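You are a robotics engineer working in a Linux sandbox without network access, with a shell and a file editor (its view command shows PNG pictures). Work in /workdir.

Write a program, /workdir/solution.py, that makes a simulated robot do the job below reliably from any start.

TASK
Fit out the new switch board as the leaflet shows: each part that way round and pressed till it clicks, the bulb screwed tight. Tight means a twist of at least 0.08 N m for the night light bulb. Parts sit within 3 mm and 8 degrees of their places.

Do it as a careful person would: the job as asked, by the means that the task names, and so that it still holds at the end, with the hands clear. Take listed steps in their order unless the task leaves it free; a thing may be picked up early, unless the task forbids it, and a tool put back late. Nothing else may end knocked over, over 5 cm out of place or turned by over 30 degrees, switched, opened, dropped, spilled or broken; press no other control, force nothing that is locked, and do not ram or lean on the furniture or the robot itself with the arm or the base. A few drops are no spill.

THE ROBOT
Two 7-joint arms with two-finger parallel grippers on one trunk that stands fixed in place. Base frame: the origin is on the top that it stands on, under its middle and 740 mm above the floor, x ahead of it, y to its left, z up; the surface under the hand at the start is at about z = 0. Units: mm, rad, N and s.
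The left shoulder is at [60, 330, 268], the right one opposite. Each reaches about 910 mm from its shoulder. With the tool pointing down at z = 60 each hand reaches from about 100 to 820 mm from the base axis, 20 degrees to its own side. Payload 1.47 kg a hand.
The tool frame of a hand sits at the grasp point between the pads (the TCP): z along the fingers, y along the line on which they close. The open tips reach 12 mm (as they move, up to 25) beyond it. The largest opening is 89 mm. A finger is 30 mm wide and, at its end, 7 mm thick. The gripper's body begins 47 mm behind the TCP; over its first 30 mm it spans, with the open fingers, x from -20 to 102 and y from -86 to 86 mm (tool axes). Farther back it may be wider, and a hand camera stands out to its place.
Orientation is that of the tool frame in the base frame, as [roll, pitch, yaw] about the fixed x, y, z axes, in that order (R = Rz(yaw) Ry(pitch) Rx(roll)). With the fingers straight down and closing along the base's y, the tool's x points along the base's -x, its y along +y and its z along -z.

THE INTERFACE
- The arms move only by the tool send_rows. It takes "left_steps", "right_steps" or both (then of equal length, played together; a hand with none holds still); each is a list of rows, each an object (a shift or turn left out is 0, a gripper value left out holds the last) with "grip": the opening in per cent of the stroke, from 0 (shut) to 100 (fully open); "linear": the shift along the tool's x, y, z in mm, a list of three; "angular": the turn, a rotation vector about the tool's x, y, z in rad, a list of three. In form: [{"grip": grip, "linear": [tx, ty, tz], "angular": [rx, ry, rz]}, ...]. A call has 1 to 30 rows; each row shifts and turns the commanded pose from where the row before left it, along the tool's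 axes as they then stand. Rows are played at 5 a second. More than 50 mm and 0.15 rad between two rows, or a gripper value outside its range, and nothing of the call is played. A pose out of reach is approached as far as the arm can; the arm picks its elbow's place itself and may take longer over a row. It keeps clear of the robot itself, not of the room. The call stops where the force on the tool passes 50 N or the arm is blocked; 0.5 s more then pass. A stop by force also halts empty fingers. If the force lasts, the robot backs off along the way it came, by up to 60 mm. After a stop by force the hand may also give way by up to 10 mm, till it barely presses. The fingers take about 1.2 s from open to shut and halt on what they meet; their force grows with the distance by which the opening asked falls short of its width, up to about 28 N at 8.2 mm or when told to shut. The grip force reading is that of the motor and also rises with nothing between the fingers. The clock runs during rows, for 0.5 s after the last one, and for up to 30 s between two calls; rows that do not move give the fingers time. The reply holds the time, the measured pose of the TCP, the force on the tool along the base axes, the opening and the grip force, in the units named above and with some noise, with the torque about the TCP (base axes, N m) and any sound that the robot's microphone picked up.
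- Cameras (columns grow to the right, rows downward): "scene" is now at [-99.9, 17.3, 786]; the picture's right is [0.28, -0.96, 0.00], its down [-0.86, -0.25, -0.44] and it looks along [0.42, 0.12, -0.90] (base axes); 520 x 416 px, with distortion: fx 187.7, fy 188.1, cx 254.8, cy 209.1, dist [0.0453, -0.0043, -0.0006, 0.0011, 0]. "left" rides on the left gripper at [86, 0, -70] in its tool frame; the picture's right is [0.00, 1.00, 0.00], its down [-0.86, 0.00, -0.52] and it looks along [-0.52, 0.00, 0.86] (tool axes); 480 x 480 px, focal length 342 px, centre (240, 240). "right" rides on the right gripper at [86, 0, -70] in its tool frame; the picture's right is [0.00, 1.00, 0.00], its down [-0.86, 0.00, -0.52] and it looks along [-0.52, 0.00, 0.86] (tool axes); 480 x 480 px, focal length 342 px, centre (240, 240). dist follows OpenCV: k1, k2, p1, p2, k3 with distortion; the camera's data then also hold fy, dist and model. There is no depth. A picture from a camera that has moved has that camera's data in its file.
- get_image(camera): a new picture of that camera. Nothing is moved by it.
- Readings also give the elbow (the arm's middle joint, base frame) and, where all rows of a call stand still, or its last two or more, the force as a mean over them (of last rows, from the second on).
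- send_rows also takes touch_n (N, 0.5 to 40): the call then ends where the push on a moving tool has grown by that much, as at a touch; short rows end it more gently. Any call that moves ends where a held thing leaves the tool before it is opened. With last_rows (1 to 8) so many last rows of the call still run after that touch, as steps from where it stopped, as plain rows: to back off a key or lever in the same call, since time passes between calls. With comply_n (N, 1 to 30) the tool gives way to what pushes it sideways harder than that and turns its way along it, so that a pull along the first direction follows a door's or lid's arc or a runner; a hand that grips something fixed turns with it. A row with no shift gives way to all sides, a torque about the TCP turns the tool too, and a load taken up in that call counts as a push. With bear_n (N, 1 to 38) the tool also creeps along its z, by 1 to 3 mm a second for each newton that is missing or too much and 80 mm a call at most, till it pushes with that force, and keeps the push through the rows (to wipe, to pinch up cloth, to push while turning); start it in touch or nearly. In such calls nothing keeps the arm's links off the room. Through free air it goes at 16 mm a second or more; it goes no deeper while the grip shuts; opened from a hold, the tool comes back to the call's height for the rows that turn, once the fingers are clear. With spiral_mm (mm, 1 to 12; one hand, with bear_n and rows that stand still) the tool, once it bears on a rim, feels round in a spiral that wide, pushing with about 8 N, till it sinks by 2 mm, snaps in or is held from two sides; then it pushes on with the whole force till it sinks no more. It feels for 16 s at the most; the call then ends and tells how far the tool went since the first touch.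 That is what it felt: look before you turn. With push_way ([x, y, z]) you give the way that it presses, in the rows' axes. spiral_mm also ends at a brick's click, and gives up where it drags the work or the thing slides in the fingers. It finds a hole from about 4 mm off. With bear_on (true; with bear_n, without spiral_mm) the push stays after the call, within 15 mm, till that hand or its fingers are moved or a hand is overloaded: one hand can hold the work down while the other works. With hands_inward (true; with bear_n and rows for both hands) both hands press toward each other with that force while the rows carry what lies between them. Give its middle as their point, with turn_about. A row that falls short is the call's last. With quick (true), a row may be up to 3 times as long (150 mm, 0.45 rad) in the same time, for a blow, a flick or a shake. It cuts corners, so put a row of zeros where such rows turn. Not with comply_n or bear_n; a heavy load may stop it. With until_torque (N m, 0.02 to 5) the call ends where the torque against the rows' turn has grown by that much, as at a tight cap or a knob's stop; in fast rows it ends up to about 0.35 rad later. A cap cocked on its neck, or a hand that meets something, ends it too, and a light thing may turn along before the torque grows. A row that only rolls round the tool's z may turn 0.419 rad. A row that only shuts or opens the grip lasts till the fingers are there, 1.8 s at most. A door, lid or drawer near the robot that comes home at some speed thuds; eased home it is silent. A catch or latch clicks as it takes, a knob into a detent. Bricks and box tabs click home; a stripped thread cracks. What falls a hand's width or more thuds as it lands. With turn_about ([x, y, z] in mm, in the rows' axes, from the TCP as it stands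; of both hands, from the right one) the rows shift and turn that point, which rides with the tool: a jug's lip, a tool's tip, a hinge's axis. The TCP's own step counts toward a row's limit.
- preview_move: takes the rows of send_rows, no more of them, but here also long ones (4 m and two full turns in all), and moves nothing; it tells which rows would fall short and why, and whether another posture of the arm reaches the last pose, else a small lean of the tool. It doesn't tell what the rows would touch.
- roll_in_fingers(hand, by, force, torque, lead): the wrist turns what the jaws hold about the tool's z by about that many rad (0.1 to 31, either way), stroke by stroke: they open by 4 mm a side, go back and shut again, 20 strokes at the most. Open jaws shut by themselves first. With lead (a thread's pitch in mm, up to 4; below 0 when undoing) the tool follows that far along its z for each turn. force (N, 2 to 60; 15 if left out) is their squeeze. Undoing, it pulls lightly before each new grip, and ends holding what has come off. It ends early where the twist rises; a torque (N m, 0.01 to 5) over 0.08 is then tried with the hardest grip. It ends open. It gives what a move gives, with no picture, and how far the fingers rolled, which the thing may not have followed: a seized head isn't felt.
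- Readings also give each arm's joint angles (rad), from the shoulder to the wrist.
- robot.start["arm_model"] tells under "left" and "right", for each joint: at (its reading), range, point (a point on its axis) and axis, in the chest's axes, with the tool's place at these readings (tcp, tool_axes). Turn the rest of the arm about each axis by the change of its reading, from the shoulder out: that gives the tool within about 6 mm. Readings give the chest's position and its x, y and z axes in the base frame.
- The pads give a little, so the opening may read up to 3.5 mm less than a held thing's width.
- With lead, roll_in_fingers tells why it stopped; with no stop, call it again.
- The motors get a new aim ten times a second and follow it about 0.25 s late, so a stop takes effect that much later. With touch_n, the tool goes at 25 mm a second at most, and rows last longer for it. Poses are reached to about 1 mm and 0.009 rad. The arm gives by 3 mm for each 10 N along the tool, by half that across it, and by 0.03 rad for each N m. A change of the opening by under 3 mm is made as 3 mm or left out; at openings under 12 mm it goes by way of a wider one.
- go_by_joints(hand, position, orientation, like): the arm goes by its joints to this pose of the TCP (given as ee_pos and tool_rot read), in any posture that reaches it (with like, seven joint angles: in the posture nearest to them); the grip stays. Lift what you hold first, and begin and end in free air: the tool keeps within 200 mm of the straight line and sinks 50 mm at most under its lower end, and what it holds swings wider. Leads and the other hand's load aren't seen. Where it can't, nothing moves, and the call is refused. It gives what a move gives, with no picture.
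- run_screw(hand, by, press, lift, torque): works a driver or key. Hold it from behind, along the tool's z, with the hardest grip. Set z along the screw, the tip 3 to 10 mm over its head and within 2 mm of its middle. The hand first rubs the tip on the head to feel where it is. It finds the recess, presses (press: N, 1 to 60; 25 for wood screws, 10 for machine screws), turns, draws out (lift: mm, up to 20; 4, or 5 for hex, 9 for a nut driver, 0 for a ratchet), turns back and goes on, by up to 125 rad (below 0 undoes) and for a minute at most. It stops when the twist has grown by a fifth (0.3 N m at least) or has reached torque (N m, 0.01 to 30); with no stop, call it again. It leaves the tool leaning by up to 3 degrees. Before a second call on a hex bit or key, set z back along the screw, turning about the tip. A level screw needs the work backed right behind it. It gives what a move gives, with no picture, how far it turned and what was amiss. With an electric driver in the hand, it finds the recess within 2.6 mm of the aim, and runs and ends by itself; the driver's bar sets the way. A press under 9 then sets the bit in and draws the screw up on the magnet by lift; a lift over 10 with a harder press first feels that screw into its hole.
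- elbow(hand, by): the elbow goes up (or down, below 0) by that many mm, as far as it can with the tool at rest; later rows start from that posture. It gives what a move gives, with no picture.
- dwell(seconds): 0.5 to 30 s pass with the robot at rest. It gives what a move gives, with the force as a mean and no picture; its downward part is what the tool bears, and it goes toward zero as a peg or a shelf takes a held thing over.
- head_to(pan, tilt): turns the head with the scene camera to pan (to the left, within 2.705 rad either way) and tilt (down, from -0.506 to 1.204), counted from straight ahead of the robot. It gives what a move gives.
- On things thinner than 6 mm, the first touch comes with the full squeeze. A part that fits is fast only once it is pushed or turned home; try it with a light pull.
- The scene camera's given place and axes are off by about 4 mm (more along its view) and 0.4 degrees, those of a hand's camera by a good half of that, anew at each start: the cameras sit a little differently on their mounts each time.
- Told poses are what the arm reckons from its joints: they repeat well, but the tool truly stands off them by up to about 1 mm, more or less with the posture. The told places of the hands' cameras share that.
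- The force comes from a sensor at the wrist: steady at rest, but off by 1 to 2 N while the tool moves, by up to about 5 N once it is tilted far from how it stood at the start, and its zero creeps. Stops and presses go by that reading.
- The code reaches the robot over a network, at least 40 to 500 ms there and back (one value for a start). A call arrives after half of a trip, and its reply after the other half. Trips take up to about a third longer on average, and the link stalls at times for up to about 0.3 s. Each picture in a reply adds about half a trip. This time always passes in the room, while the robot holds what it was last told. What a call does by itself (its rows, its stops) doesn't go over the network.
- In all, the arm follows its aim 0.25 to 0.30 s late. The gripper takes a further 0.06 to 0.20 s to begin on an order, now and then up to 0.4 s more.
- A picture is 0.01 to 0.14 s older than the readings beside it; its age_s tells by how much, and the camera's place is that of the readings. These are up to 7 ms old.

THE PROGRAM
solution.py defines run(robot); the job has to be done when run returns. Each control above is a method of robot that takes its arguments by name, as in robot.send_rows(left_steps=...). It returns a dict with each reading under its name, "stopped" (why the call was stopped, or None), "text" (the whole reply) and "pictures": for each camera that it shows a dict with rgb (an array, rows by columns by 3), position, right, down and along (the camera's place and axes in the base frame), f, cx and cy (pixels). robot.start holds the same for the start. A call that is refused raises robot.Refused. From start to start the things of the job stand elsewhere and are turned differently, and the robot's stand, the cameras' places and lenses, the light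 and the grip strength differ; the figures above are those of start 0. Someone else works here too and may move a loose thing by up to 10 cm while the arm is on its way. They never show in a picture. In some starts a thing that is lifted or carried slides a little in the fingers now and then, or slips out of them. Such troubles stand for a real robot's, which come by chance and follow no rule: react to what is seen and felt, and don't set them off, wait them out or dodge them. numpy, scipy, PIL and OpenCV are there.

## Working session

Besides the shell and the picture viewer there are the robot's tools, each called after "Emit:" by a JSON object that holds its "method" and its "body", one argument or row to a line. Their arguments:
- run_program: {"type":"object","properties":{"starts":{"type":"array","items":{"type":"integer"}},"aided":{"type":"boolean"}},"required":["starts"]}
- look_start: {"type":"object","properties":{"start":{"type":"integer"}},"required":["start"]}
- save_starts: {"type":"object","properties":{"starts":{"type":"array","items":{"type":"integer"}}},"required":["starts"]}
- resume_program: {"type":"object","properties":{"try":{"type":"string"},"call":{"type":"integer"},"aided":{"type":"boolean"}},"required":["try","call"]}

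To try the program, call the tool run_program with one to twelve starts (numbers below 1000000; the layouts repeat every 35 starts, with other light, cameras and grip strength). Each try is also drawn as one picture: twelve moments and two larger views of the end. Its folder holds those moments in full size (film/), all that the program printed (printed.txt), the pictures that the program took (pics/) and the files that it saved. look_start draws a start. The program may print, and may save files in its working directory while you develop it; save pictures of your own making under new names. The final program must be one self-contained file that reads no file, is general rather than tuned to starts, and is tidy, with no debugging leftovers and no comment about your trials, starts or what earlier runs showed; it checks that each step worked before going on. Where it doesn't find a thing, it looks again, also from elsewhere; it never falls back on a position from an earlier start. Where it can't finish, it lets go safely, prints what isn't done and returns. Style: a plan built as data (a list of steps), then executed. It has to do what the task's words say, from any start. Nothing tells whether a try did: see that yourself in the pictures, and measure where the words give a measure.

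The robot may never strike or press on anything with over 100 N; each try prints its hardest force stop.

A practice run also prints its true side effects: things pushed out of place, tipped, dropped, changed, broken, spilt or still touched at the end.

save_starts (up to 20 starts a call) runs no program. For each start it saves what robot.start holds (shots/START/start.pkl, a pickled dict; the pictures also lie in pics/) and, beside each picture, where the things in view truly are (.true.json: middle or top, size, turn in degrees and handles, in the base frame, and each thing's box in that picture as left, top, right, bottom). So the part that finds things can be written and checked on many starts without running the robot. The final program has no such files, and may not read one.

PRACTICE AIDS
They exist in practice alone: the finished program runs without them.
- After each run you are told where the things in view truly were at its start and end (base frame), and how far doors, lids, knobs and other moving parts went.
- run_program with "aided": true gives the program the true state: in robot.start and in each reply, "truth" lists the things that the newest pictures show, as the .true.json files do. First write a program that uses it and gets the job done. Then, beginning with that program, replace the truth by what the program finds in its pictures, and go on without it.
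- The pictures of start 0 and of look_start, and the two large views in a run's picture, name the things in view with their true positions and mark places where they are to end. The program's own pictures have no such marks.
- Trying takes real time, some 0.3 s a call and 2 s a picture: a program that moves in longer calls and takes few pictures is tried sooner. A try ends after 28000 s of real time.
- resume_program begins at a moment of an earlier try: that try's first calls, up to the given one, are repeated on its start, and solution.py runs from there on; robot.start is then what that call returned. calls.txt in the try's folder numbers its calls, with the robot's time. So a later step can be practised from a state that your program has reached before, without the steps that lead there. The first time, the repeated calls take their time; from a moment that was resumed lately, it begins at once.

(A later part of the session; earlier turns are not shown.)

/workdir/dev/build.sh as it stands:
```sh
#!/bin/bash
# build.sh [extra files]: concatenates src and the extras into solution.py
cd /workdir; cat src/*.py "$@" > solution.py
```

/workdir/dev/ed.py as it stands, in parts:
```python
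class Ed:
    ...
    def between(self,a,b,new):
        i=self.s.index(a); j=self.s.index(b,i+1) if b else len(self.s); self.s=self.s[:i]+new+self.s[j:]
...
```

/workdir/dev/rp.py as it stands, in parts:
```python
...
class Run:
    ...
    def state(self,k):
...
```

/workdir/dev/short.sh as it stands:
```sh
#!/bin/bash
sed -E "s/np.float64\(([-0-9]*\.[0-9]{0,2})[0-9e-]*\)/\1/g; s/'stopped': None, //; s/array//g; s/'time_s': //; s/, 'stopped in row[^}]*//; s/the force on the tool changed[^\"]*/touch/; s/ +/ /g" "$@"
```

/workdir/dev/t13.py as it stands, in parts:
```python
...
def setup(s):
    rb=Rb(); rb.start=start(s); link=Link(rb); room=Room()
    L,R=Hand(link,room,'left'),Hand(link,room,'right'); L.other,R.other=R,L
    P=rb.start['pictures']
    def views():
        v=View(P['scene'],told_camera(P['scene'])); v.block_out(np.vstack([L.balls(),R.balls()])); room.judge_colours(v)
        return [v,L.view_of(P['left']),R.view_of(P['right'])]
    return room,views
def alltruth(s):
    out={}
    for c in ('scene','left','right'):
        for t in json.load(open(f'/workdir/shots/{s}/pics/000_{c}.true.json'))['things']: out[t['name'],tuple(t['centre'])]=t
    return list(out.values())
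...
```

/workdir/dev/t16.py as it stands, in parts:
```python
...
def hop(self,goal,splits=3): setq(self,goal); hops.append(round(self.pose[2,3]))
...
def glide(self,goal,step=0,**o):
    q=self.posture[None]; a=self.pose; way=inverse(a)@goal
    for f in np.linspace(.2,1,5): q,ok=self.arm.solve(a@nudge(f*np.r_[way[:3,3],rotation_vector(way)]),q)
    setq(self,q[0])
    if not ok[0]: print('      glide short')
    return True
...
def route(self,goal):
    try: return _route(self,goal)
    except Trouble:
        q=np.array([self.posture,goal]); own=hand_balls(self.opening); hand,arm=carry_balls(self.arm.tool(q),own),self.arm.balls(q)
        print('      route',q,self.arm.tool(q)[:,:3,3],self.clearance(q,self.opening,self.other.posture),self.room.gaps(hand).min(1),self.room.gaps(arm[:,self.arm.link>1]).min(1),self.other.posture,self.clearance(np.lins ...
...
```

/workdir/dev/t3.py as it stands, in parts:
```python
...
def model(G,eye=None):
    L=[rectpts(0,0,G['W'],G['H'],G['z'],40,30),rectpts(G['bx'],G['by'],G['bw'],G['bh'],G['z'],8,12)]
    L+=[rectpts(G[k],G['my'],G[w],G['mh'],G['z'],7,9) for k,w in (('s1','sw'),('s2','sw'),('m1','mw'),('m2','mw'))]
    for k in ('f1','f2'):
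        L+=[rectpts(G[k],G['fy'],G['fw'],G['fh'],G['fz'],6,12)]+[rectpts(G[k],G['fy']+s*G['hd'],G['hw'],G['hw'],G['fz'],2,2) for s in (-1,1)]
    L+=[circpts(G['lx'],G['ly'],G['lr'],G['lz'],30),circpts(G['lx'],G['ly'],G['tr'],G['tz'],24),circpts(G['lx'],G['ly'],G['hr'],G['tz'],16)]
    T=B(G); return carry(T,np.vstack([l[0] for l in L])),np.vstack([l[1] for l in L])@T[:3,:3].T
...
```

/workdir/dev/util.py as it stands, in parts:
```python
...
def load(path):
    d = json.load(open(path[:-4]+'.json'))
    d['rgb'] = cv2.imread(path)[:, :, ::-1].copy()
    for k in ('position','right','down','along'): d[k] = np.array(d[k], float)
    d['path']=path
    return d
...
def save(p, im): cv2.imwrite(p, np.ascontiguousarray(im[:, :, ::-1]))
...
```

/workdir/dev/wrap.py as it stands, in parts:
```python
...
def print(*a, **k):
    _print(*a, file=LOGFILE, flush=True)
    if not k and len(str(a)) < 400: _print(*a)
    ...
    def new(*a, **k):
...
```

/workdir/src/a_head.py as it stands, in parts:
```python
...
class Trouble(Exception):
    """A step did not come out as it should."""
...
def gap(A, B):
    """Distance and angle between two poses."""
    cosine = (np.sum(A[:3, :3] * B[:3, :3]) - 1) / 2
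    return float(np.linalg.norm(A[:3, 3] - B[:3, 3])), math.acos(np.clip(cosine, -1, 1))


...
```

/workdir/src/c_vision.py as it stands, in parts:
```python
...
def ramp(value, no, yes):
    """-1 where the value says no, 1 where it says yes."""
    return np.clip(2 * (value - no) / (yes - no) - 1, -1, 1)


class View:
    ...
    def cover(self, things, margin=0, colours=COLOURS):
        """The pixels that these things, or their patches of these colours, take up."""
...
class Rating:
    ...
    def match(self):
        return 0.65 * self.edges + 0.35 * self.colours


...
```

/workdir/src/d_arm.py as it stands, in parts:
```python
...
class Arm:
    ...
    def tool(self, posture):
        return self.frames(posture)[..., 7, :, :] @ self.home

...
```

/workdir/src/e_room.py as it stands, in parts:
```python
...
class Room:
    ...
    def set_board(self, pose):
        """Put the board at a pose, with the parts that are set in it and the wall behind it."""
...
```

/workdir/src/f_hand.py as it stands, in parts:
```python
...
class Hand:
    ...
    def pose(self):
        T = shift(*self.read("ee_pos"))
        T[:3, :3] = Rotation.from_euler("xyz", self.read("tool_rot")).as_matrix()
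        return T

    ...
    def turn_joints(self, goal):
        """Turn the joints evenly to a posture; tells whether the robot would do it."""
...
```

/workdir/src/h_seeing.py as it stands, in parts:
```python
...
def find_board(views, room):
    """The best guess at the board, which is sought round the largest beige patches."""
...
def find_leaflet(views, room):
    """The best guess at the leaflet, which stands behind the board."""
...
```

```bash
cd /workdir/dev && cat > sm.py <<'E'
import sys,re,glob
for n in sys.argv[1:]:
  n=n.split('.')
  for d in sorted(glob.glob(f'/workdir/runs/{int(n[0]):03d}_start'+(n[1] if len(n)>1 else '*'))):
    print('#',d.split('/')[-1]); out=[]; t=0; t0=0; name=None; ref=0; pics=0
    def flush():
        if name: print(' ',name[-16:],f'{t-t0}s p{pics}',f'R{ref}' if ref else '',' '.join(out))
    for l in open(d+'/log.txt'):
        s=l.strip()
        if s.startswith('====='): flush(); name=s[6:]; out=[]; t0=t; ref=pics=0; continue
        m=re.match(r'#(\d+) t(\d+)',s)
        if m:
            t=int(m[2]); b=re.search(r"'bear_n': ([\d.]+)",s)
            if 'spiral' in s: out.append('SPIRAL')
            if 'HEARD' in s: out.append('%s@%s'%(s.split('HEARD ')[1][:12].strip(),b and b[1]))
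            if 'STOP' in s and 'touch_n' not in s: out.append('STOP#%s(%s)'%(m[1],s.split('STOP ')[1][:50]))
            elif 'STOP' in s: out.append('touch')
        elif re.match(r'#\d+ pic',s): pics+=1
        elif s.startswith('REFUSED'): ref+=1
        elif s.startswith(('>set_aside','>press','>sweep','>shove')): out.append(s.split()[0])
        elif s.startswith('<plan_move'): w=s.split(); out.append('[%s %s %s]'%(w[2][0],w[3][4:],w[-1][4:]))
        elif s.startswith('<press'): out.append('h'+s.split()[1])
        elif s.startswith('<see_hold'):
            v=[float(x) for x in re.findall(r'-?\d+\.\d*',s)]
            if max(map(abs,v))>0.3: out.append('SLID%.1f/%.0f'%(sum(x*x for x in v[:3])**.5,max(map(abs,v[3:]))))
        elif s.startswith('stands'):
            v=[float(x) for x in re.findall(r'-?\d+\.\d*',s.replace('float64',''))]; out.append('(m%.2f z%.1f)'%(.65*v[1]+.35*v[2],v[6]))
        elif l[0] not in ' #<>' and not s.startswith(('refit','identify','took','agree','entered','{')): out.append('!!'+s.split(': ')[-1][:70]+'!!')
    flush()
E
python3 sm.py 14
```

```text
# 014_start0
   and the leaflet 14s p7  
  find the parts 36s p5  >sweep
   circuit breaker 36s p5  [l 5.8 38/53] SLID3.1/3 snap@24
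  eft fuse carrier 69s p8 R1 >set_aside [l 3.6 15/15] [l 6.5 53/38] snap@24
  ght fuse carrier 55s p7  [l 7.2 30/60] >press (m0.78 z8.3) touch snap@15 h0.50
  ft switch module 44s p5 R7 [l 10.2 38/53] SLID2.2/3 snap@24
  ht switch module 45s p5 R2 [l 9.6 38/53] snap@30
  he socket module 39s p5 R1 [l 3.8 0/0] SLID5.2/2 snap@24
  fan speed module 56s p6 R21 [l 4.1 0/0] snap@24
  t the face frame 67s p8 R51 >sweep [l 6.0 15/15] snap@24
  e fan speed knob 43s p7  [l 3.0 0/0] >press (m0.85 z1.4) touch snap@15 h-0.11
  night light bulb 134s p7  [l 4.4 32/60] (m0.88 z-0.4) STOP#350(the twist at the wrist rose to the torque asked fo)
  check the board 5s p1  (m0.81 z-0.3) (m0.85 z-0.2) (m0.84 z2.2) (m0.80 z0.9) (m0.76 z-1.0) (m0.90 z1.0) (m0.73 z0.3) (m0.70 z-0.2) (m0.71 z1.5) (m0.88 z0.0) !!The switch board is fitted out.!!
# 014_start1
   and the leaflet 16s p7  
  find the parts 15s p2  >sweep
   circuit breaker 45s p5 R4 [l 7.1 52/38] snap@24
  eft fuse carrier 60s p7 R1 [l 6.7 38/52] >press (m0.81 z6.2) touch snap@15 h0.42
  ght fuse carrier 57s p7 R1 [l 7.1 45/45] >press (m0.83 z2.5) touch snap@15 h0.82
  ft switch module 41s p5 R2 [l 9.6 38/52] snap@24
  ht switch module 40s p5 R1 [l 11.0 38/53] snap@24
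  he socket module 39s p5  [l 3.3 0/0] snap@24
  fan speed module 44s p5  [l 4.4 0/0] snap@30
  t the face frame 61s p7 R42 >sweep [l 2.9 0/0] snap@16
  e fan speed knob 57s p7  [l 3.8 0/0] >press (m0.91 z1.6) snap@32 h-0.26
  night light bulb 157s p10  >set_aside [l 4.8 2/2] [l 6.3 32/60] (m0.88 z-0.1) STOP#342(the twist at the wrist rose to the torque asked fo)
  check the board 3s p1  (m0.78 z1.0) (m0.82 z3.0) (m0.84 z1.8) (m0.78 z0.2) (m0.76 z0.3) (m0.88 z1.4) (m0.79 z-0.3) (m0.77 z0.3) (m0.82 z3.5) (m0.93 z0.6) !!The switch board is fitted out.!!
# 014_start4
   and the leaflet 14s p7  
  find the parts 55s p8  >sweep
   circuit breaker 95s p10 R4 >set_aside [l 8.1 30/60] [l 8.1 60/30] snap@24
  eft fuse carrier 65s p8  >set_aside [l 2.8 0/0] [l 8.0 30/60] snap@24
  ght fuse carrier 39s p5  [l 6.4 38/53] snap@24
  ft switch module 46s p5 R1 [l 12.3 52/38] snap@24
  ht switch module 48s p6 R3 [l 9.7 38/53] snap@24
  he socket module 41s p5  [l 4.8 0/0] snap@24
  fan speed module 82s p10 R50 [l 4.2 0/0] !!the fan speed module is not where it was!! >sweep [l 4.0 0/0] snap@24
  t the face frame 39s p5  [l 6.9 0/0] snap@24
  e fan speed knob 62s p7  [r 6.3 15/15] >press (m0.87 z0.8) touch snap@32 h-0.24
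  night light bulb 137s p7  [l 4.8 32/60] (m0.90 z-0.3) STOP#388(the twist at the wrist rose to the torque asked fo)
  check the board 6s p1  (m0.82 z0.1) (m0.88 z-0.7) (m0.88 z2.0) (m0.83 z1.1) (m0.79 z2.2) (m0.94 z0.7) (m0.74 z0.6) (m0.77 z0.4) (m0.84 z-0.6) (m0.91 z0.0) !!The switch board is fitted out.!!
# 014_start5
   and the leaflet 28s p13  !!the board is not where it seemed to be!!
  find the parts 30s p5  >sweep
   circuit breaker 46s p5 R2 [l 6.1 38/52] snap@30
  eft fuse carrier 40s p5  [l 9.6 38/52] snap@24
  ght fuse carrier 52s p5 R22 [l 7.2 60/30] snap@24
  ft switch module 47s p5 R4 [l 10.4 38/53] snap@24
  ht switch module 49s p5 R1 [l 12.4 60/30] snap@24
  he socket module 198s p15 R165 [l 3.5 0/0] !!the left arm finds no way!! [l 3.6 0/0] !!the left arm finds no way!! touch [l 3.7 0/0] !!the left arm finds no way!! [l 3.7 0/0] !!the left arm finds no way!! !!FAILED fit the socket module!!
  fan speed module 50s p6  [r 4.4 0/0] snap@24
  t the face frame 40s p5  [r 4.5 15/15] snap@24
  e fan speed knob 51s p7  [r 4.0 0/0] >press (m0.89 z0.8) snap@32 h-0.20
  night light bulb 129s p7  [l 6.0 32/60] (m0.90 z-0.2) STOP#421(the twist at the wrist rose to the torque asked fo)
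  check the board 3s p1  (m0.83 z0.3) (m0.88 z1.5) (m0.90 z-0.2) (m0.83 z0.7) (m0.83 z0.3) (m0.89 z0.3) (m0.87 z1.2) (m0.88 z1.7) (m0.95 z1.5) !!The switch board is fitted out.!!
```

```bash
cd /workdir/dev && cat ed.py t16.py
```

```text
class Ed:
    def __init__(self,name):
        import glob; self.path=glob.glob(f'/workdir/src/{name}*.py')[0]; self.s=open(self.path).read()
    def __enter__(self): return self
    def __call__(self,a,b,n=1):
        assert self.s.count(a)==n,(self.s.count(a),a); self.s=self.s.replace(a,b)
    def between(self,a,b,new):
        i=self.s.index(a); j=self.s.index(b,i+1) if b else len(self.s); self.s=self.s[:i]+new+self.s[j:]
    def __exit__(self,e,*_):
        if not e: open(self.path,'w').write(self.s)
from t13 import *
bl=pickle.load(open('bl.pkl','rb'))
class Fake:
    class Refused(Exception): pass
    def __init__(self,s): self.start=start(s)
def setq(h,q):
    T=h.arm.tool(q); r=h.link.reading; r[h.side+'_joint angles']=q; r[h.side+'_ee_pos']=T[:3,3]; r[h.side+'_tool_rot']=Rotation.from_matrix(T[:3,:3]).as_euler('xyz'); h.aim=T
    if h.load: h.load.pose=T@h.hold
hops=[]
def hop(self,goal,splits=3): setq(self,goal); hops.append(round(self.pose[2,3]))
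Hand.hop=hop
def glide(self,goal,step=0,**o):
    q=self.posture[None]; a=self.pose; way=inverse(a)@goal
    for f in np.linspace(.2,1,5): q,ok=self.arm.solve(a@nudge(f*np.r_[way[:3,3],rotation_vector(way)]),q)
    setq(self,q[0])
    if not ok[0]: print('      glide short')
    return True
Hand.glide=glide
def so(self,o): self.link.reading[self.side+'_width']=o
Hand.set_opening=so; Hand.look=lambda self:None
def pick(self,th,m):
    h=self.use(m.hand); self.move=m; h.travel(m.source.hover); h.set_opening(m.width); h.load,h.hold=th,inverse(m.grip)
Fitter.pick=pick
_route=Hand.route
def route(self,goal):
    try: return _route(self,goal)
    except Trouble:
        q=np.array([self.posture,goal]); own=hand_balls(self.opening); hand,arm=carry_balls(self.arm.tool(q),own),self.arm.balls(q)
        print('      route',q,self.arm.tool(q)[:,:3,3],self.clearance(q,self.opening,self.other.posture),self.room.gaps(hand).min(1),self.room.gaps(arm[:,self.arm.link>1]).min(1),self.other.posture,self.clearance(np.linspace(*q,15),self.opening,self.other.posture)); raise
Hand.route=route
def true_thing(t):
    k=next(k for k in PARTS+(BLOCK,LEAFLET) if k.name in t['name'])
    rest=UPRIGHT if t['tilt']<45 else k.rests[0] if t['tilt']<100 else turn(-Y*np.radians(t['tilt']))
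    th=Thing(k,lying(k,rest,t['centre'],np.radians(t['yaw']+(180 if t['tilt']>45 else 0)))); th.pose[2,3]+=t['centre'][2]-th.middle[2] if abs(t['centre'][2]-th.middle[2])>2 else 0; return th
for s in [int(a) for a in sys.argv[1:]] or STARTS:
    f=Fitter(Fake(s)); room=f.room; t0=time.time(); out=[]
    try:
        for hand in f.hands:
            hand.rise(max(room.unknown + 70 - hand.pose[2, 3], 0))
        room.set_board(bl[s][0] if s!=7 else pickle.load(open('boards.pkl','rb'))[7]); board=room.board
        for h in f.hands: h.choose_parking()
        f.use(min(f.hands, key=lambda hand: hand.awkwardness(board.middle)+ math.dist(hand.arm.shoulder, board.middle) / 500))
        f.look_at(carry(board.pose, (0, 40, 20)), WIDE_LOOK + 30)
    except Trouble as e: print(s,'BEARINGS',e)
    print(s,f.hand.side,[h.parking[:2] for h in f.hands],hops); hops.clear()
    room.things+=[true_thing(t) for t in alltruth(s)]; room.unknown=0
    for st in FITTING:
        kind,seat=st.arguments[0],shift(*st.arguments[1])@shift(z=9*(st.arguments[0] is BULB))
        if not room.loose([kind]): room.things.append(Thing(kind,room.board.pose@seat,seat=seat)); continue
        th=room.loose([kind])[0]
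        try:
            f.look_at(th.middle,max(CLOSE_LOOK,2.3*kind.shape.radius)); lh=f.hand.side[0]
            m=plan_move(room,f.hands,th,twins(kind,room.board.pose@seat))
            if not m:
                print('     no direct',kind.name,th.middle,'source grips',np.isfinite(grip_costs(room,th,th.pose)[0]).sum(),end=' '); t1=time.time()
                for k in range(2):
                    ok=f.set_aside(th); m=ok and plan_move(room,f.hands,th,twins(kind,room.board.pose@seat)); print('aside',ok,ok and (round(f.move.cost,1),th.middle,th.pose[2,2].round()),m and round(m.cost,1),round(time.time()-t1),end=' ')
                    if m or not ok: break
                print('' if m else 'STUCK')
            if m:
                h=f.use(m.hand); h.travel(m.source.hover); h.set_opening(m.width); h.load,h.hold=th,inverse(m.grip); hops.clear(); h.travel(m.target.hover)
                out.append(f'{kind.name[-9:][:4]} {lh}{h.side[0].upper()} {m.cost:.1f} z{max(hops)}')
        except Trouble as e: print('     TROUBLE',kind.name,th.middle,e)
        f.hand.load=None; th.seat=seat; th.pose=room.board.pose@seat
    print('   ',' | '.join(out),round(time.time()-t0))
```

```bash
cd /workdir && head -44 runs/014_start5/log.txt | dev/short.sh | cut -c1-170 | sed 's/F \[.*//'
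```

```text
===== find the board and the leaflet
 #1 pic1 scene cpu0
 #2 pic2 left cpu0
 #3 pic3 right cpu0
 #4 t2 l send 2 [442.1 484.3 369.9] 
 #5 t3 r send 4 [455.5 82. 368.8] 
 #6 pic4 left cpu0
 #7 pic5 right cpu0
 >find_board
 <find_board board@[301.9 192.1 20. ] up[0.0, 0.0, 1.0] yaw-45 m0.55 z0.3 
 #8 t15 r go_b [ 311.9 -252.2 380.5] 
 >look_at [330.2 163.9 20. ]
 #9 t19 l go_b [408.1 85.4 377.5] 
 #10 pic6 left cpu0
 >find_board
find the board and the leaflet: the board is not where it seemed to be
 >back_off
 #11 pic7 scene cpu0
 #12 pic8 left cpu0
 #13 pic9 right cpu0
 #14 t21 l send 1 [408.3 85.6 377.6] 
 #15 t22 r send 1 [ 312.1 -252. 380.6] 
 #16 pic10 left cpu0
 #17 pic11 right cpu0
 >find_board
 <find_board board@[301.4 192.7 20. ] up[0.0, 0.0, 1.0] yaw-45 m0.65 z0.7 
 >look_at [329.7 164.4 20. ]
 #18 t28 l go_b [251. 86.4 376.8] 
 #19 pic12 left cpu0
 >find_board
 <find_board board@[301.9 193.3 20. ] up[0.0, 0.0, 1.0] yaw-45 m0.80 z0.7 
 #20 pic13 scene cpu1
 >find_leaflet
 <find_leaflet leaflet@[508.7 -70.3 131.9] up[0.0, 0.0, 1.0] yaw-39 m0.40 z0.3 
 <notice 
 + parts_block@[551.2 326.8 12. ] up[0.0, 0.0, 1.0] yaw135 m0.89 z0.5
 + face_frame@[157.8 -73.4 7.5] up[0.0, 0.0, 1.0] yaw-44 m0.80 z0.2
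 + fan_speed_module@[159.1 72.6 20.5] up[0.0, 0.0, 1.0] yaw167 m0.86 z0.8
 + socket_module@[479. 168.3 15. ] up[0.0, 0.0, 1.0] yaw-165 m0.79 z0.6
 + switch_module@[390.2 343.9 12. ] up[1.0, 0.0, 0.0] yaw49 m0.77 z0.6
 + fuse_carrier@[237.9 292.2 10. ] up[1.0, 0.0, 0.0] yaw3 m0.76 z0.7
 + night_light_bulb@[333.4 405.2 12. ] up[1.0, 0.0, -0.03] yaw-74 m0.86 z0.6
 + fuse_carrier@[570.7 234.5 10. ] up[1.0, 0.0, 0.0] yaw-111 m0.81 z0.6
 + circuit_breaker@[532.5 474.9 17. ] up[1.0, 0.0, 0.0] yaw149 m0.86 z0.5
```

```bash
cd /workdir/dev && python3 rp.py 14.5:6,12 -o
```

```text
(no output)
```

View /workdir/v/a.png

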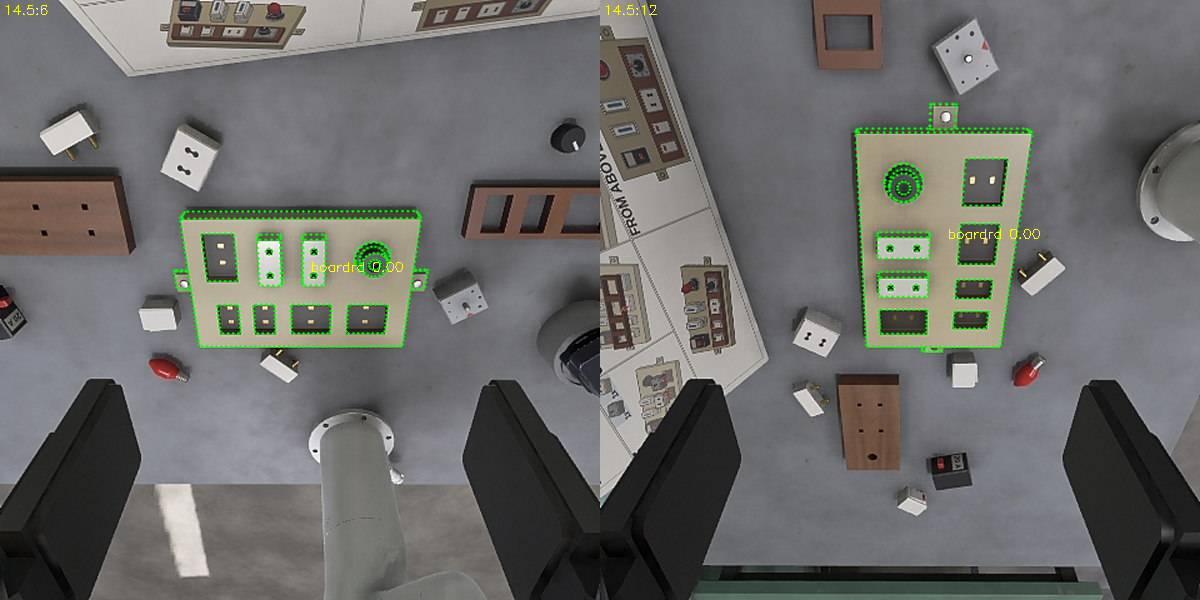

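```bash
cd /workdir/dev && cat > t25.py <<'E'
from rp import *
for n in sys.argv[1:]:
    r=Run(n); out=[]
    for k in range(6,min(len(r.log),40)):
        if r.log[k-1]['camera']=='scene' or not r.log[k-1]['things']: continue
        f,v=r.state(k); b=[f.room.board]
        m=v.cover(b,-3)&~v.cover(b,3,['white','black','spot'])&v.free&~v.cover(v.screens+f.room.things[1:],3)
        if m.sum()>3000: out.append((k,*np.percentile(v.yellowness[m],[10,50]),np.median(v.redness[m]),np.median(v.shade[m])))
    out=np.array(out); print(n,len(out)); print(out[np.argsort(out[:,2])[[0,1,2,len(out)//2,-1]]])
E
python3 t25.py 14.5 14.0 14.1 14.4 13.3 | ./short.sh
```

```text
14.5 23
[[ 6. 0.13 0.15 0.04 0.31]
 [ 8. 0.13 0.15 0.05 0.31]
 [10. 0.13 0.15 0.04 0.31]
 [12. 0.13 0.18 0.06 0.32]
 [17. 0.17 0.22 0.07 0.31]]
14.0 14
[[ 8. 0.14 0.16 0.06 0.32]
 [32. 0.13 0.16 0.06 0.27]
 [17. 0.14 0.16 0.06 0.15]
 [ 6. 0.15 0.18 0.06 0.29]
 [11. 0.18 0.21 0.07 0.35]]
14.1 24
[[27. 0.1 0.16 0.05 -0.34]
 [19. 0.13 0.16 0.06 0.32]
 [28. 0.14 0.16 0.06 0.3 ]
 [16. 0.15 0.18 0.05 -0.4 ]
 [ 9. 0.18 0.2 0.08 0.36]]
14.4 30
[[26. 0.12 0.15 0.06 0.23]
 [28. 0.14 0.15 0.06 0.23]
 [17. 0.13 0.16 0.07 0.36]
 [24. 0.16 0.18 0.07 0.23]
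 [22. 0.18 0.22 0.07 0.3 ]]
13.3 25
[[28. 0.07 0.14 0.06 0.18]
 [20. 0.12 0.15 0.06 0.32]
 [27. 0.12 0.15 0.06 0.2 ]
 [30. 0.17 0.18 0.07 0.2 ]
 [10. 0.15 0.21 0.08 0.29]]
```

```bash
cd /workdir/dev && ls ../shots | tr '\n' ' ' && python3 - <<'E'
from ed import Ed
with Ed('c_') as e:
    e('"beige": every([ramp(b, 0.1, 0.2)','"beige": every([ramp(b, 0.07, 0.15)')
with Ed('h_') as e:
    e('view.yellowness > 0.11','view.yellowness > 0.1')
with Ed('d_') as e:
    e('REACH = 915.0\n','REACH = 915.0\nJOINT_MARGIN = 0.08\nTIGHTEST_ELBOW = 2.99           # beyond this, the forearm may meet the upper arm\n')
    e('''        self.low, self.high = np.array(model["range"]).T
''','''        self.low, self.high = (np.array(model["range"]) + (JOINT_MARGIN, -JOINT_MARGIN)).T
        self.high[3] = min(self.high[3], TIGHTEST_ELBOW)
''')
    e('4 * np.sum(np.maximum(1 - slack / 0.45, 0) ** 2, 1)','3 * np.sum(np.maximum(1 - slack / 0.35, 0) ** 2, 1)')
    e('postures[reached & (np.minimum(postures - self.low, self.high - postures).min(1) > 0.08)]','postures[reached]')
with Ed('f_') as e:
    e('''    def route(self, goal):
''','''    def route(self, goal, searches):
''')
    e('''        for search, wanted in ((self.plain_route, 22), (self.plain_route, 10), (self.winding_route, 10),
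                               (self.winding_route, 3)):
''','''        for search, wanted in searches:
''')
    e.between('    def hop(self','    def choose_parking','''    def hop(self, goal):
        """Go to a posture, in stages if the robot will not do it in one; tells whether it got there."""
        for _ in range(8):
            start = self.posture
            if self.turn_joints(goal) or gap(self.pose, self.arm.tool(goal)) @ np.array([1, 100]) < 4:
                return True
            if not any(self.turn_joints(start + share * (goal - start)) for share in (0.5, 0.7, 0.3, 0.15)):
                share = min(1, 0.3 / abs(goal - start).max())
                self.glide(self.arm.tool(start + share * (goal - start)))
        return False

    def travel(self, goal):
        """Go to a posture by a clear way, and by another if the robot will not take that one."""
        plain = [(self.plain_route, 22), (self.plain_route, 10)]
        winding = [(self.winding_route, 10), (self.winding_route, 3)]
        for searches in (plain + winding, winding, winding):
            if abs(goal - self.posture).max() < 0.02 or all(map(self.hop, self.route(goal, searches))):
                return
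        raise Trouble(f"the {self.side} arm finds no way")

''')
E
sed -i 's/def hop(self,goal,splits=3): setq(self,goal); hops.append(round(self.pose\[2,3\]))/def hop(self,goal): setq(self,goal); hops.append(round(self.pose[2,3])); return True/; s/def route(self,goal):/def route(self,goal,s):/; s/_route(self,goal)/_route(self,goal,s)/' t16.py; cat t13.py | head -40; grep -l find_board t*.py
```

```text
0 1 10 11 12 13 14 15 16 17 18 19 2 20 21 22 24 25 26 27 28 29 3 30 31 32 33 34 4 5 6 7 8 9 from lib import *
class Rb: pass
def setup(s):
    rb=Rb(); rb.start=start(s); link=Link(rb); room=Room()
    L,R=Hand(link,room,'left'),Hand(link,room,'right'); L.other,R.other=R,L
    P=rb.start['pictures']
    def views():
        v=View(P['scene'],told_camera(P['scene'])); v.block_out(np.vstack([L.balls(),R.balls()])); room.judge_colours(v)
        return [v,L.view_of(P['left']),R.view_of(P['right'])]
    return room,views
def alltruth(s):
    out={}
    for c in ('scene','left','right'):
        for t in json.load(open(f'/workdir/shots/{s}/pics/000_{c}.true.json'))['things']: out[t['name'],tuple(t['centre'])]=t
    return list(out.values())
if __name__=='__main__':
  boards=pickle.load(open('boards.pkl','rb')); out={}
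  for s in STARTS:
    room,views=setup(s); t=time.time(); vs=views(); t1=time.time()
    b=find_board(vs,room); room.set_board(b.pose); t2=time.time(); vs=views(); l=find_leaflet(vs,room)
    tr=[t for t in alltruth(s) if 'leaf' in t['name']]
    print(s,'board',np.array(gap(b.pose,boards[s])),round(yaw_of(b.pose),1),round(b.match,2),'leaf',round(l.match,2),round(l.zoom,2),tr and (l.pose[:2,3]-tr[0]['centre'][:2],round(yaw_of(l.pose)-tr[0]['yaw'],1)),np.array([t1-t,t2-t1,time.time()-t2]))
    out[s]=(b.pose,l.pose)
  pickle.dump(out,open('bl.pkl','wb'))
t13.py
```

Emit:
{"method": "save_starts", "body": {
  "starts": [35,45,58,59,100,207,314,421,528,635,742,849]
}}

```text
shots/35: start.pkl, pics/000_scene.true.json, pics/000_right.true.json, pics/000_left.true.json
shots/45: start.pkl, pics/000_scene.true.json, pics/000_right.true.json, pics/000_left.true.json
shots/58: start.pkl, pics/000_scene.true.json, pics/000_right.true.json, pics/000_left.true.json
shots/59: start.pkl, pics/000_scene.true.json, pics/000_right.true.json, pics/000_left.true.json
shots/100: start.pkl, pics/000_scene.true.json, pics/000_right.true.json, pics/000_left.true.json
shots/207: start.pkl, pics/000_scene.true.json, pics/000_right.true.json, pics/000_left.true.json
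shots/314: start.pkl, pics/000_scene.true.json, pics/000_right.true.json, pics/000_left.true.json
shots/421: start.pkl, pics/000_scene.true.json, pics/000_right.true.json, pics/000_left.true.json
shots/528: start.pkl, pics/000_scene.true.json, pics/000_right.true.json, pics/000_left.true.json
shots/635: start.pkl, pics/000_scene.true.json, pics/000_right.true.json, pics/000_left.true.json
shots/742: start.pkl, pics/000_scene.true.json, pics/000_right.true.json, pics/000_left.true.json
shots/849: start.pkl, pics/000_scene.true.json, pics/000_right.true.json, pics/000_left.true.json
```

```bash
cd /workdir/dev && python3 - <<'E'
from PIL import Image, ImageDraw
S=[35, 45, 58, 59, 100, 207, 314, 421, 528, 635, 742, 849]
W=Image.new('RGB',(1600,960))
for k,s in enumerate(S):
    im=Image.open(f'../shots/{s}/pics/000_scene.png').convert('RGB').resize((400,320)); ImageDraw.Draw(im).text((4,4),f'{s} ({s%35})',fill='yellow'); W.paste(im,(k%4*400,k//4*320))
W.save('../v/a.png')
E
cat > t26.py <<'E'
from t13 import *
boards=pickle.load(open('boards.pkl','rb'))
for s in sorted(int(d) for d in os.listdir('../shots')):
    room,views=setup(s); vs=views(); b=find_board(vs,room)
    if b is None: print(s,'none'); continue
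    room.set_board(b.pose); l=find_leaflet(views(),room); tr=[t for t in alltruth(s) if 'leaf' in t['name']]
    g=gap(b.pose,boards[s%35])[0] if s%35 in boards else -1
    print(s,'b%.0f m%.2f'%(g,b.match),'l m%.2f'%l.match,'%.0f'%math.dist(l.pose[:2,3],tr[0]['centre'][:2]) if tr else '',end=' | ')
E
python3 t26.py
```

```text
0 b7 m0.86 l m0.44 7 | 1 b2 m0.78 l m0.48 3 | 2 b2 m0.81 l m0.49 2 | 3 b7 m0.62 l m0.42 2 | 4 b4 m0.74 l m0.50 5 | 5 b5 m0.75 l m0.46 3 | 6 b3 m0.84 l m0.46 9 | 7 b1 m0.78 l m0.33 2 | 8 b3 m0.81 l m0.50 1 | 9 b3 m0.86 l m0.52 1 | 10 b3 m0.66 l m0.41 1 | 11 b2 m0.78 l m0.45 11 | 12 b3 m0.76 l m0.43 2 | 13 b5 m0.78 l m0.48 1 | 14 b4 m0.86 l m0.46 3 | 15 b2 m0.57 l m0.37 11 | 16 b2 m0.78 l m0.49 2 | 17 b2 m0.82 l m0.40 8 | 18 b2 m0.85 l m0.50 2 | 19 b5 m0.57 l m0.41 11 | 20 b1 m0.76 l m0.46 1 | 21 b2 m0.73 l m0.50 1 | 22 b4 m0.75 l m0.48 1 | 24 b48 m0.76 l m0.43 23 | 25 b3 m0.69 l m0.43 1 | 26 b6 m0.82 l m0.44 1 | 27 b3 m0.83 l m0.46 1 | 28 b4 m0.82 l m0.43 1 | 29 b3 m0.62 l m0.43 2 | 30 b4 m0.70 l m0.49 2 | 31 b3 m0.79 l m0.52 1 | 32 b3 m0.79 l m0.46 2 | 33 b3 m0.59 l m0.45 6 | 34 b1 m0.79 l m0.49 1 | 35 b8 m0.84 l m0.50 4 | 45 b3 m0.74 l m0.43 2 | 58 b-1 m0.83 l m0.41 1 | 59 b49 m0.58 l m0.45 1 | 100 b5 m0.59 l m0.44 1 | 207 b4 m0.81 l m0.45 0 | 314 b2 m0.71 l m0.39 2 | 421 b3 m0.71 l m0.41 3 | 528 b1 m0.76 l m0.50 3 | 635 b6 m0.77 l m0.46 1 | 742 b5 m0.86 l m0.40 2 | 849 b14 m0.80 l m0.40 10 | 
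```

View /workdir/v/a.png

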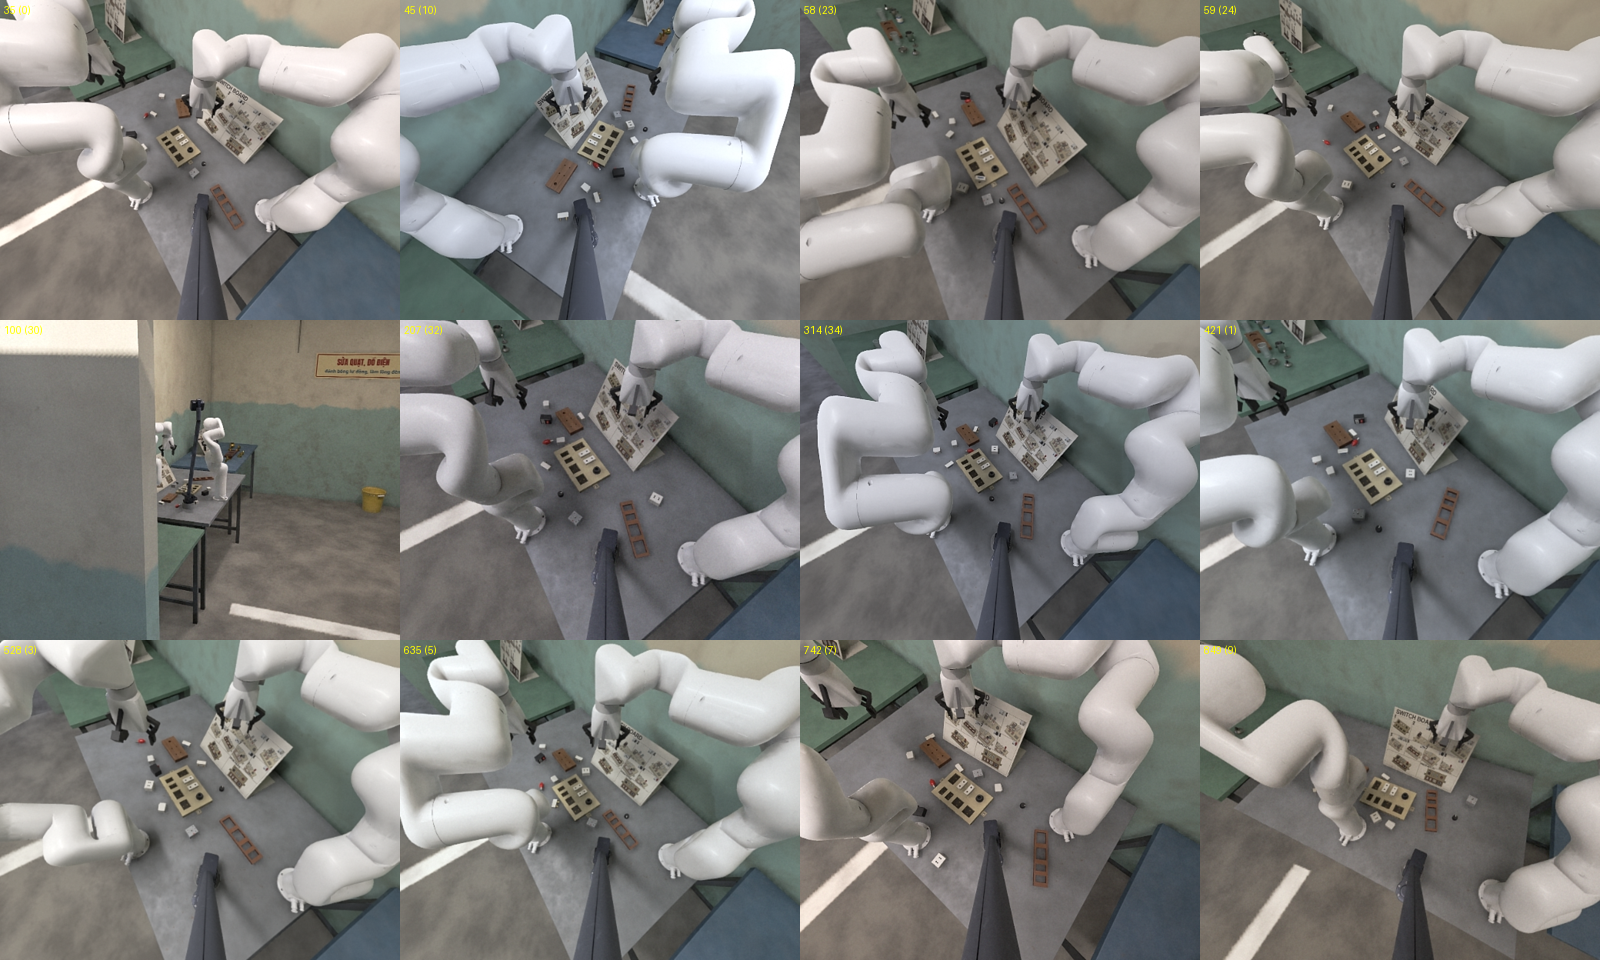

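```bash
cd /workdir && dev/build.sh dev/wrap.py
```

```text
(no output)
```

Emit:
{"method": "run_program", "body": {
  "starts": [10,28,33,9,100,58],
  "aided": true
}}

```text
start 10: the program ran to its end; ended at 929 s after 464 calls; force stops 0; side effects: none; picture: runs/016_start10/film.png
truly, at the start (base frame, mm): small circuit breaker middle [177.0, -221.0, 17.0], turned 2.0 degrees; fuse carrier middle [83.0, -85.0, 10.0], turned 90.0 degrees; fuse carrier middle [44.0, 90.0, 10.0], turned -10.0 degrees; switch module middle [144.0, -42.0, 12.0], turned -61.0 degrees; switch module middle [332.0, -372.0, 12.0], turned -87.0 degrees; socket module middle [438.0, -387.0, 15.0], turned -179.0 degrees; fan speed module middle [530.0, -339.0, 21.0], turned 177.0 degrees; face frame middle [655.0, -468.0, 8.0], turned -30.0 degrees; fan speed knob middle [389.0, -468.0, 9.0], turned 32.0 degrees; night light bulb middle [241.0, -126.0, 12.0], turned -61.0 degrees; switch board leaflet middle [592.0, -108.0, 133.0], turned -47.0 degrees; parts block middle [240.0, 57.0, 12.0], turned -45.0 degrees
truly, at the end (base frame, mm): small circuit breaker middle [337.0, -104.0, 34.0], turned -45.0 degrees; fuse carrier middle [376.0, -143.0, 41.0], turned 135.0 degrees; fuse carrier middle [410.0, -176.0, 41.0], turned -45.0 degrees; switch module middle [283.0, -163.0, 27.0], turned -44.0 degrees; switch module middle [313.0, -192.0, 27.0], turned -45.0 degrees; socket module middle [351.0, -231.0, 25.0], turned 135.0 degrees; fan speed module middle [398.0, -278.0, 31.0], turned -45.0 degrees; face frame middle [343.0, -223.0, 30.0], turned -45.0 degrees; fan speed knob middle [398.0, -278.0, 49.0], turned -41.0 degrees; night light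 bulb middle [241.0, -126.0, 12.0], turned -61.0 degrees; switch board leaflet middle [592.0, -108.0, 133.0], turned -47.0 degrees; parts block middle [240.0, 57.0, 12.0], turned -45.0 degrees
fit the left fuse carrier: the fingers did not close squarely on the fuse carrier
fit the right fuse carrier: the fingers did not close squarely on the fuse carrier
fit the right fuse carrier: the fingers did not close squarely on the fuse carrier
screw in the night light bulb: there is no room to grip the night light bulb
screw in the night light bulb: there is no room to grip the night light bulb
screw in the night light bulb: there is no room to grip the night light bulb
screw in the night light bulb: there is no room to grip the night light bulb
FAILED screw in the night light bulb
The switch board is fitted out.

start 28: the program ran to its end; ended at 780 s after 310 calls; force stops 0; side effects: none; picture: runs/016_start28/film.png
truly, at the start (base frame, mm): small circuit breaker middle [497.0, 383.0, 17.0], turned -57.0 degrees; fuse carrier middle [348.0, 316.0, 10.0], turned 160.0 degrees; fuse carrier middle [441.0, 324.0, 16.0], turned 32.0 degrees; switch module middle [400.0, 33.0, 12.0], turned 176.0 degrees; switch module middle [607.0, 455.0, 12.0], turned -121.0 degrees; socket module middle [103.0, 140.0, 15.0], turned -10.0 degrees; fan speed module middle [300.0, -5.0, 21.0], turned 121.0 degrees; face frame middle [123.0, -125.0, 8.0], turned -72.0 degrees; fan speed knob middle [267.0, 304.0, 9.0], turned -34.0 degrees; night light bulb middle [549.0, 207.0, 12.0], turned 13.0 degrees; switch board leaflet middle [595.0, -30.0, 133.0], turned -138.0 degrees; parts block middle [636.0, 271.0, 12.0], turned -122.0 degrees
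truly, at the end (base frame, mm): fan speed module middle [288.0, 168.0, 31.0], turned -135.0 degrees; face frame middle [124.0, -125.0, 8.0], turned -73.0 degrees; fan speed knob middle [267.0, 304.0, 9.0], turned -34.0 degrees
fit the face frame: the face frame met something over its seat
fit the face frame: the face frame met something over its seat
TimeoutError()

start 33: the program ran to its end; ended at 767 s after 416 calls; force stops 0; side effects: none; picture: runs/016_start33/film.png
truly, at the start (base frame, mm): small circuit breaker middle [209.0, -74.0, 17.0], turned 131.0 degrees; fuse carrier middle [99.0, 146.0, 10.0], turned -130.0 degrees; fuse carrier middle [336.0, 80.0, 10.0], turned -93.0 degrees; switch module middle [121.0, -201.0, 12.0], turned 40.0 degrees; switch module middle [13.0, -119.0, 12.0], turned -168.0 degrees; socket module middle [188.0, -258.0, 15.0], turned -47.0 degrees; fan speed module middle [281.0, -271.0, 21.0], turned -86.0 degrees; face frame middle [643.0, -301.0, 8.0], turned -42.0 degrees; fan speed knob middle [506.0, -334.0, 9.0], turned -144.0 degrees; night light bulb middle [323.0, -118.0, 38.0], turned 170.0 degrees; switch board leaflet middle [629.0, -11.0, 133.0], turned -53.0 degrees; parts block middle [240.0, 57.0, 12.0], turned -45.0 degrees
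truly, at the end (base frame, mm): small circuit breaker middle [337.0, -104.0, 34.0], turned -45.0 degrees; fuse carrier middle [376.0, -142.0, 41.0], turned 135.0 degrees; fuse carrier middle [410.0, -176.0, 41.0], turned -45.0 degrees; switch module middle [283.0, -163.0, 27.0], turned -45.0 degrees; switch module middle [313.0, -192.0, 27.0], turned -45.0 degrees; socket module middle [351.0, -231.0, 25.0], turned 135.0 degrees; fan speed module middle [398.0, -278.0, 31.0], turned -45.0 degrees; face frame middle [343.0, -223.0, 30.0], turned -45.0 degrees; fan speed knob middle [398.0, -278.0, 49.0], turned -45.0 degrees; night light bulb middle [455.0, -221.0, 54.0], turned -77.0 degrees; parts block middle [240.0, 56.0, 12.0], turned -45.0 degrees; switch board leaflet middle [629.0, -11.0, 133.0], turned -53.0 degrees
fit the circuit breaker: there is no room to grip the circuit breaker
fit the right fuse carrier: the fuse carrier does not go into its seat
fit the right fuse carrier: the fingers met something on their way to the fuse carrier
The switch board is fitted out.

start 9: the program ran to its end; ended at 923 s after 459 calls; force stops 0; side effects: none; picture: runs/016_start9/film.png
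truly, at the start (base frame, mm): small circuit breaker middle [252.0, 617.0, 17.0], turned -116.0 degrees; fuse carrier middle [383.0, 322.0, 10.0], turned 176.0 degrees; fuse carrier middle [165.0, 610.0, 10.0], turned -137.0 degrees; switch module middle [148.0, 173.0, 12.0], turned -15.0 degrees; switch module middle [229.0, 536.0, 12.0], turned 100.0 degrees; socket module middle [149.0, 253.0, 15.0], turned 56.0 degrees; fan speed module middle [441.0, -143.0, 21.0], turned 82.0 degrees; face frame middle [311.0, 23.0, 8.0], turned -161.0 degrees; fan speed knob middle [319.0, -96.0, 9.0], turned -75.0 degrees; night light bulb middle [255.0, 688.0, 12.0], turned 94.0 degrees; switch board leaflet middle [556.0, 168.0, 133.0], turned -93.0 degrees
truly, at the end (base frame, mm): small circuit breaker middle [315.0, 338.0, 34.0], turned -90.0 degrees; fuse carrier middle [316.0, 236.0, 41.0], turned -90.0 degrees; fuse carrier middle [316.0, 283.0, 41.0], turned 90.0 degrees; switch module middle [235.0, 293.0, 27.0], turned -90.0 degrees; switch module middle [235.0, 334.0, 28.0], turned -90.0 degrees; socket module middle [235.0, 238.0, 25.0], turned 90.0 degrees; fan speed module middle [235.0, 172.0, 31.0], turned -90.0 degrees; face frame middle [235.0, 250.0, 30.0], turned -90.0 degrees; fan speed knob middle [235.0, 172.0, 49.0], turned -92.0 degrees; night light bulb middle [315.0, 172.0, 54.0], turned 58.0 degrees; switch board leaflet middle [556.0, 168.0, 133.0], turned -93.0 degrees; parts block middle [360.0, 520.0, 12.0], turned -90.0 degrees
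The switch board is fitted out.

start 100: the program ran to its end; ended at 1035 s after 472 calls; force stops 0; side effects: none; picture: runs/016_start100/film.png
truly, at the start (base frame, mm): small circuit breaker middle [215.0, -265.0, 17.0], turned 27.0 degrees; fuse carrier middle [163.0, 160.0, 10.0], turned 114.0 degrees; fuse carrier middle [342.0, -92.0, 27.0], turned -84.0 degrees; switch module middle [308.0, -358.0, 12.0], turned -102.0 degrees; switch module middle [52.0, -97.0, 12.0], turned -80.0 degrees; socket module middle [602.0, -276.0, 15.0], turned 65.0 degrees; fan speed module middle [529.0, -115.0, 21.0], turned 136.0 degrees; face frame middle [621.0, -454.0, 8.0], turned -102.0 degrees; fan speed knob middle [602.0, -179.0, 9.0], turned -64.0 degrees; night light bulb middle [34.0, 79.0, 12.0], turned -162.0 degrees; switch board leaflet middle [632.0, 7.0, 133.0], turned -49.0 degrees; parts block middle [240.0, 57.0, 12.0], turned -45.0 degrees
truly, at the end (base frame, mm): small circuit breaker middle [337.0, -104.0, 34.0], turned -45.0 degrees; fuse carrier middle [410.0, -176.0, 41.0], turned -45.0 degrees; fuse carrier middle [377.0, -142.0, 41.0], turned 135.0 degrees; switch module middle [283.0, -163.0, 27.0], turned -45.0 degrees; switch module middle [313.0, -192.0, 27.0], turned -45.0 degrees; socket module middle [351.0, -231.0, 25.0], turned -45.0 degrees; fan speed module middle [398.0, -278.0, 31.0], turned -45.0 degrees; face frame middle [343.0, -223.0, 30.0], turned -45.0 degrees; fan speed knob middle [398.0, -278.0, 49.0], turned -46.0 degrees; night light bulb middle [455.0, -221.0, 54.0], turned 101.0 degrees; parts block middle [240.0, 57.0, 12.0], turned -45.0 degrees; switch board leaflet middle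 [632.0, 7.0, 133.0], turned -49.0 degrees
screw in the night light bulb: there is no room to grip the night light bulb
screw in the night light bulb: there is no room to grip the night light bulb
The switch board is fitted out.

start 58: the program ran to its end; ended at 717 s after 378 calls; force stops 0; side effects: none; picture: runs/016_start58/film.png
truly, at the start (base frame, mm): small circuit breaker middle [732.0, 419.0, 17.0], turned 16.0 degrees; fuse carrier middle [533.0, 542.0, 10.0], turned -43.0 degrees; fuse carrier middle [205.0, 163.0, 27.0], turned 6.0 degrees; switch module middle [510.0, 423.0, 12.0], turned -71.0 degrees; switch module middle [422.0, 405.0, 12.0], turned 66.0 degrees; socket module middle [145.0, 234.0, 15.0], turned 86.0 degrees; fan speed module middle [119.0, 106.0, 21.0], turned 33.0 degrees; face frame middle [134.0, -65.0, 8.0], turned -135.0 degrees; fan speed knob middle [135.0, 44.0, 9.0], turned -55.0 degrees; night light bulb middle [695.0, 383.0, 12.0], turned 32.0 degrees; switch board leaflet middle [459.0, -36.0, 133.0], turned -140.0 degrees; parts block middle [602.0, 331.0, 12.0], turned -138.0 degrees
truly, at the end (base frame, mm): small circuit breaker middle [391.0, 228.0, 34.0], turned -135.0 degrees; fuse carrier middle [319.0, 156.0, 41.0], turned -135.0 degrees; fuse carrier middle [352.0, 189.0, 41.0], turned -135.0 degrees; switch module middle [332.0, 283.0, 27.0], turned -135.0 degrees; switch module middle [303.0, 253.0, 27.0], turned -135.0 degrees; socket module middle [264.0, 214.0, 25.0], turned 45.0 degrees; fan speed module middle [217.0, 168.0, 31.0], turned -135.0 degrees; face frame middle [272.0, 223.0, 30.0], turned -135.0 degrees; fan speed knob middle [217.0, 168.0,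 49.0], turned -134.0 degrees; night light bulb middle [274.0, 111.0, 54.0], turned -90.0 degrees; switch board leaflet middle [459.0, -36.0, 133.0], turned -140.0 degrees; parts block middle [602.0, 331.0, 12.0], turned -138.0 degrees
fit the socket module: the fingers did not close squarely on the socket module
The switch board is fitted out.
```

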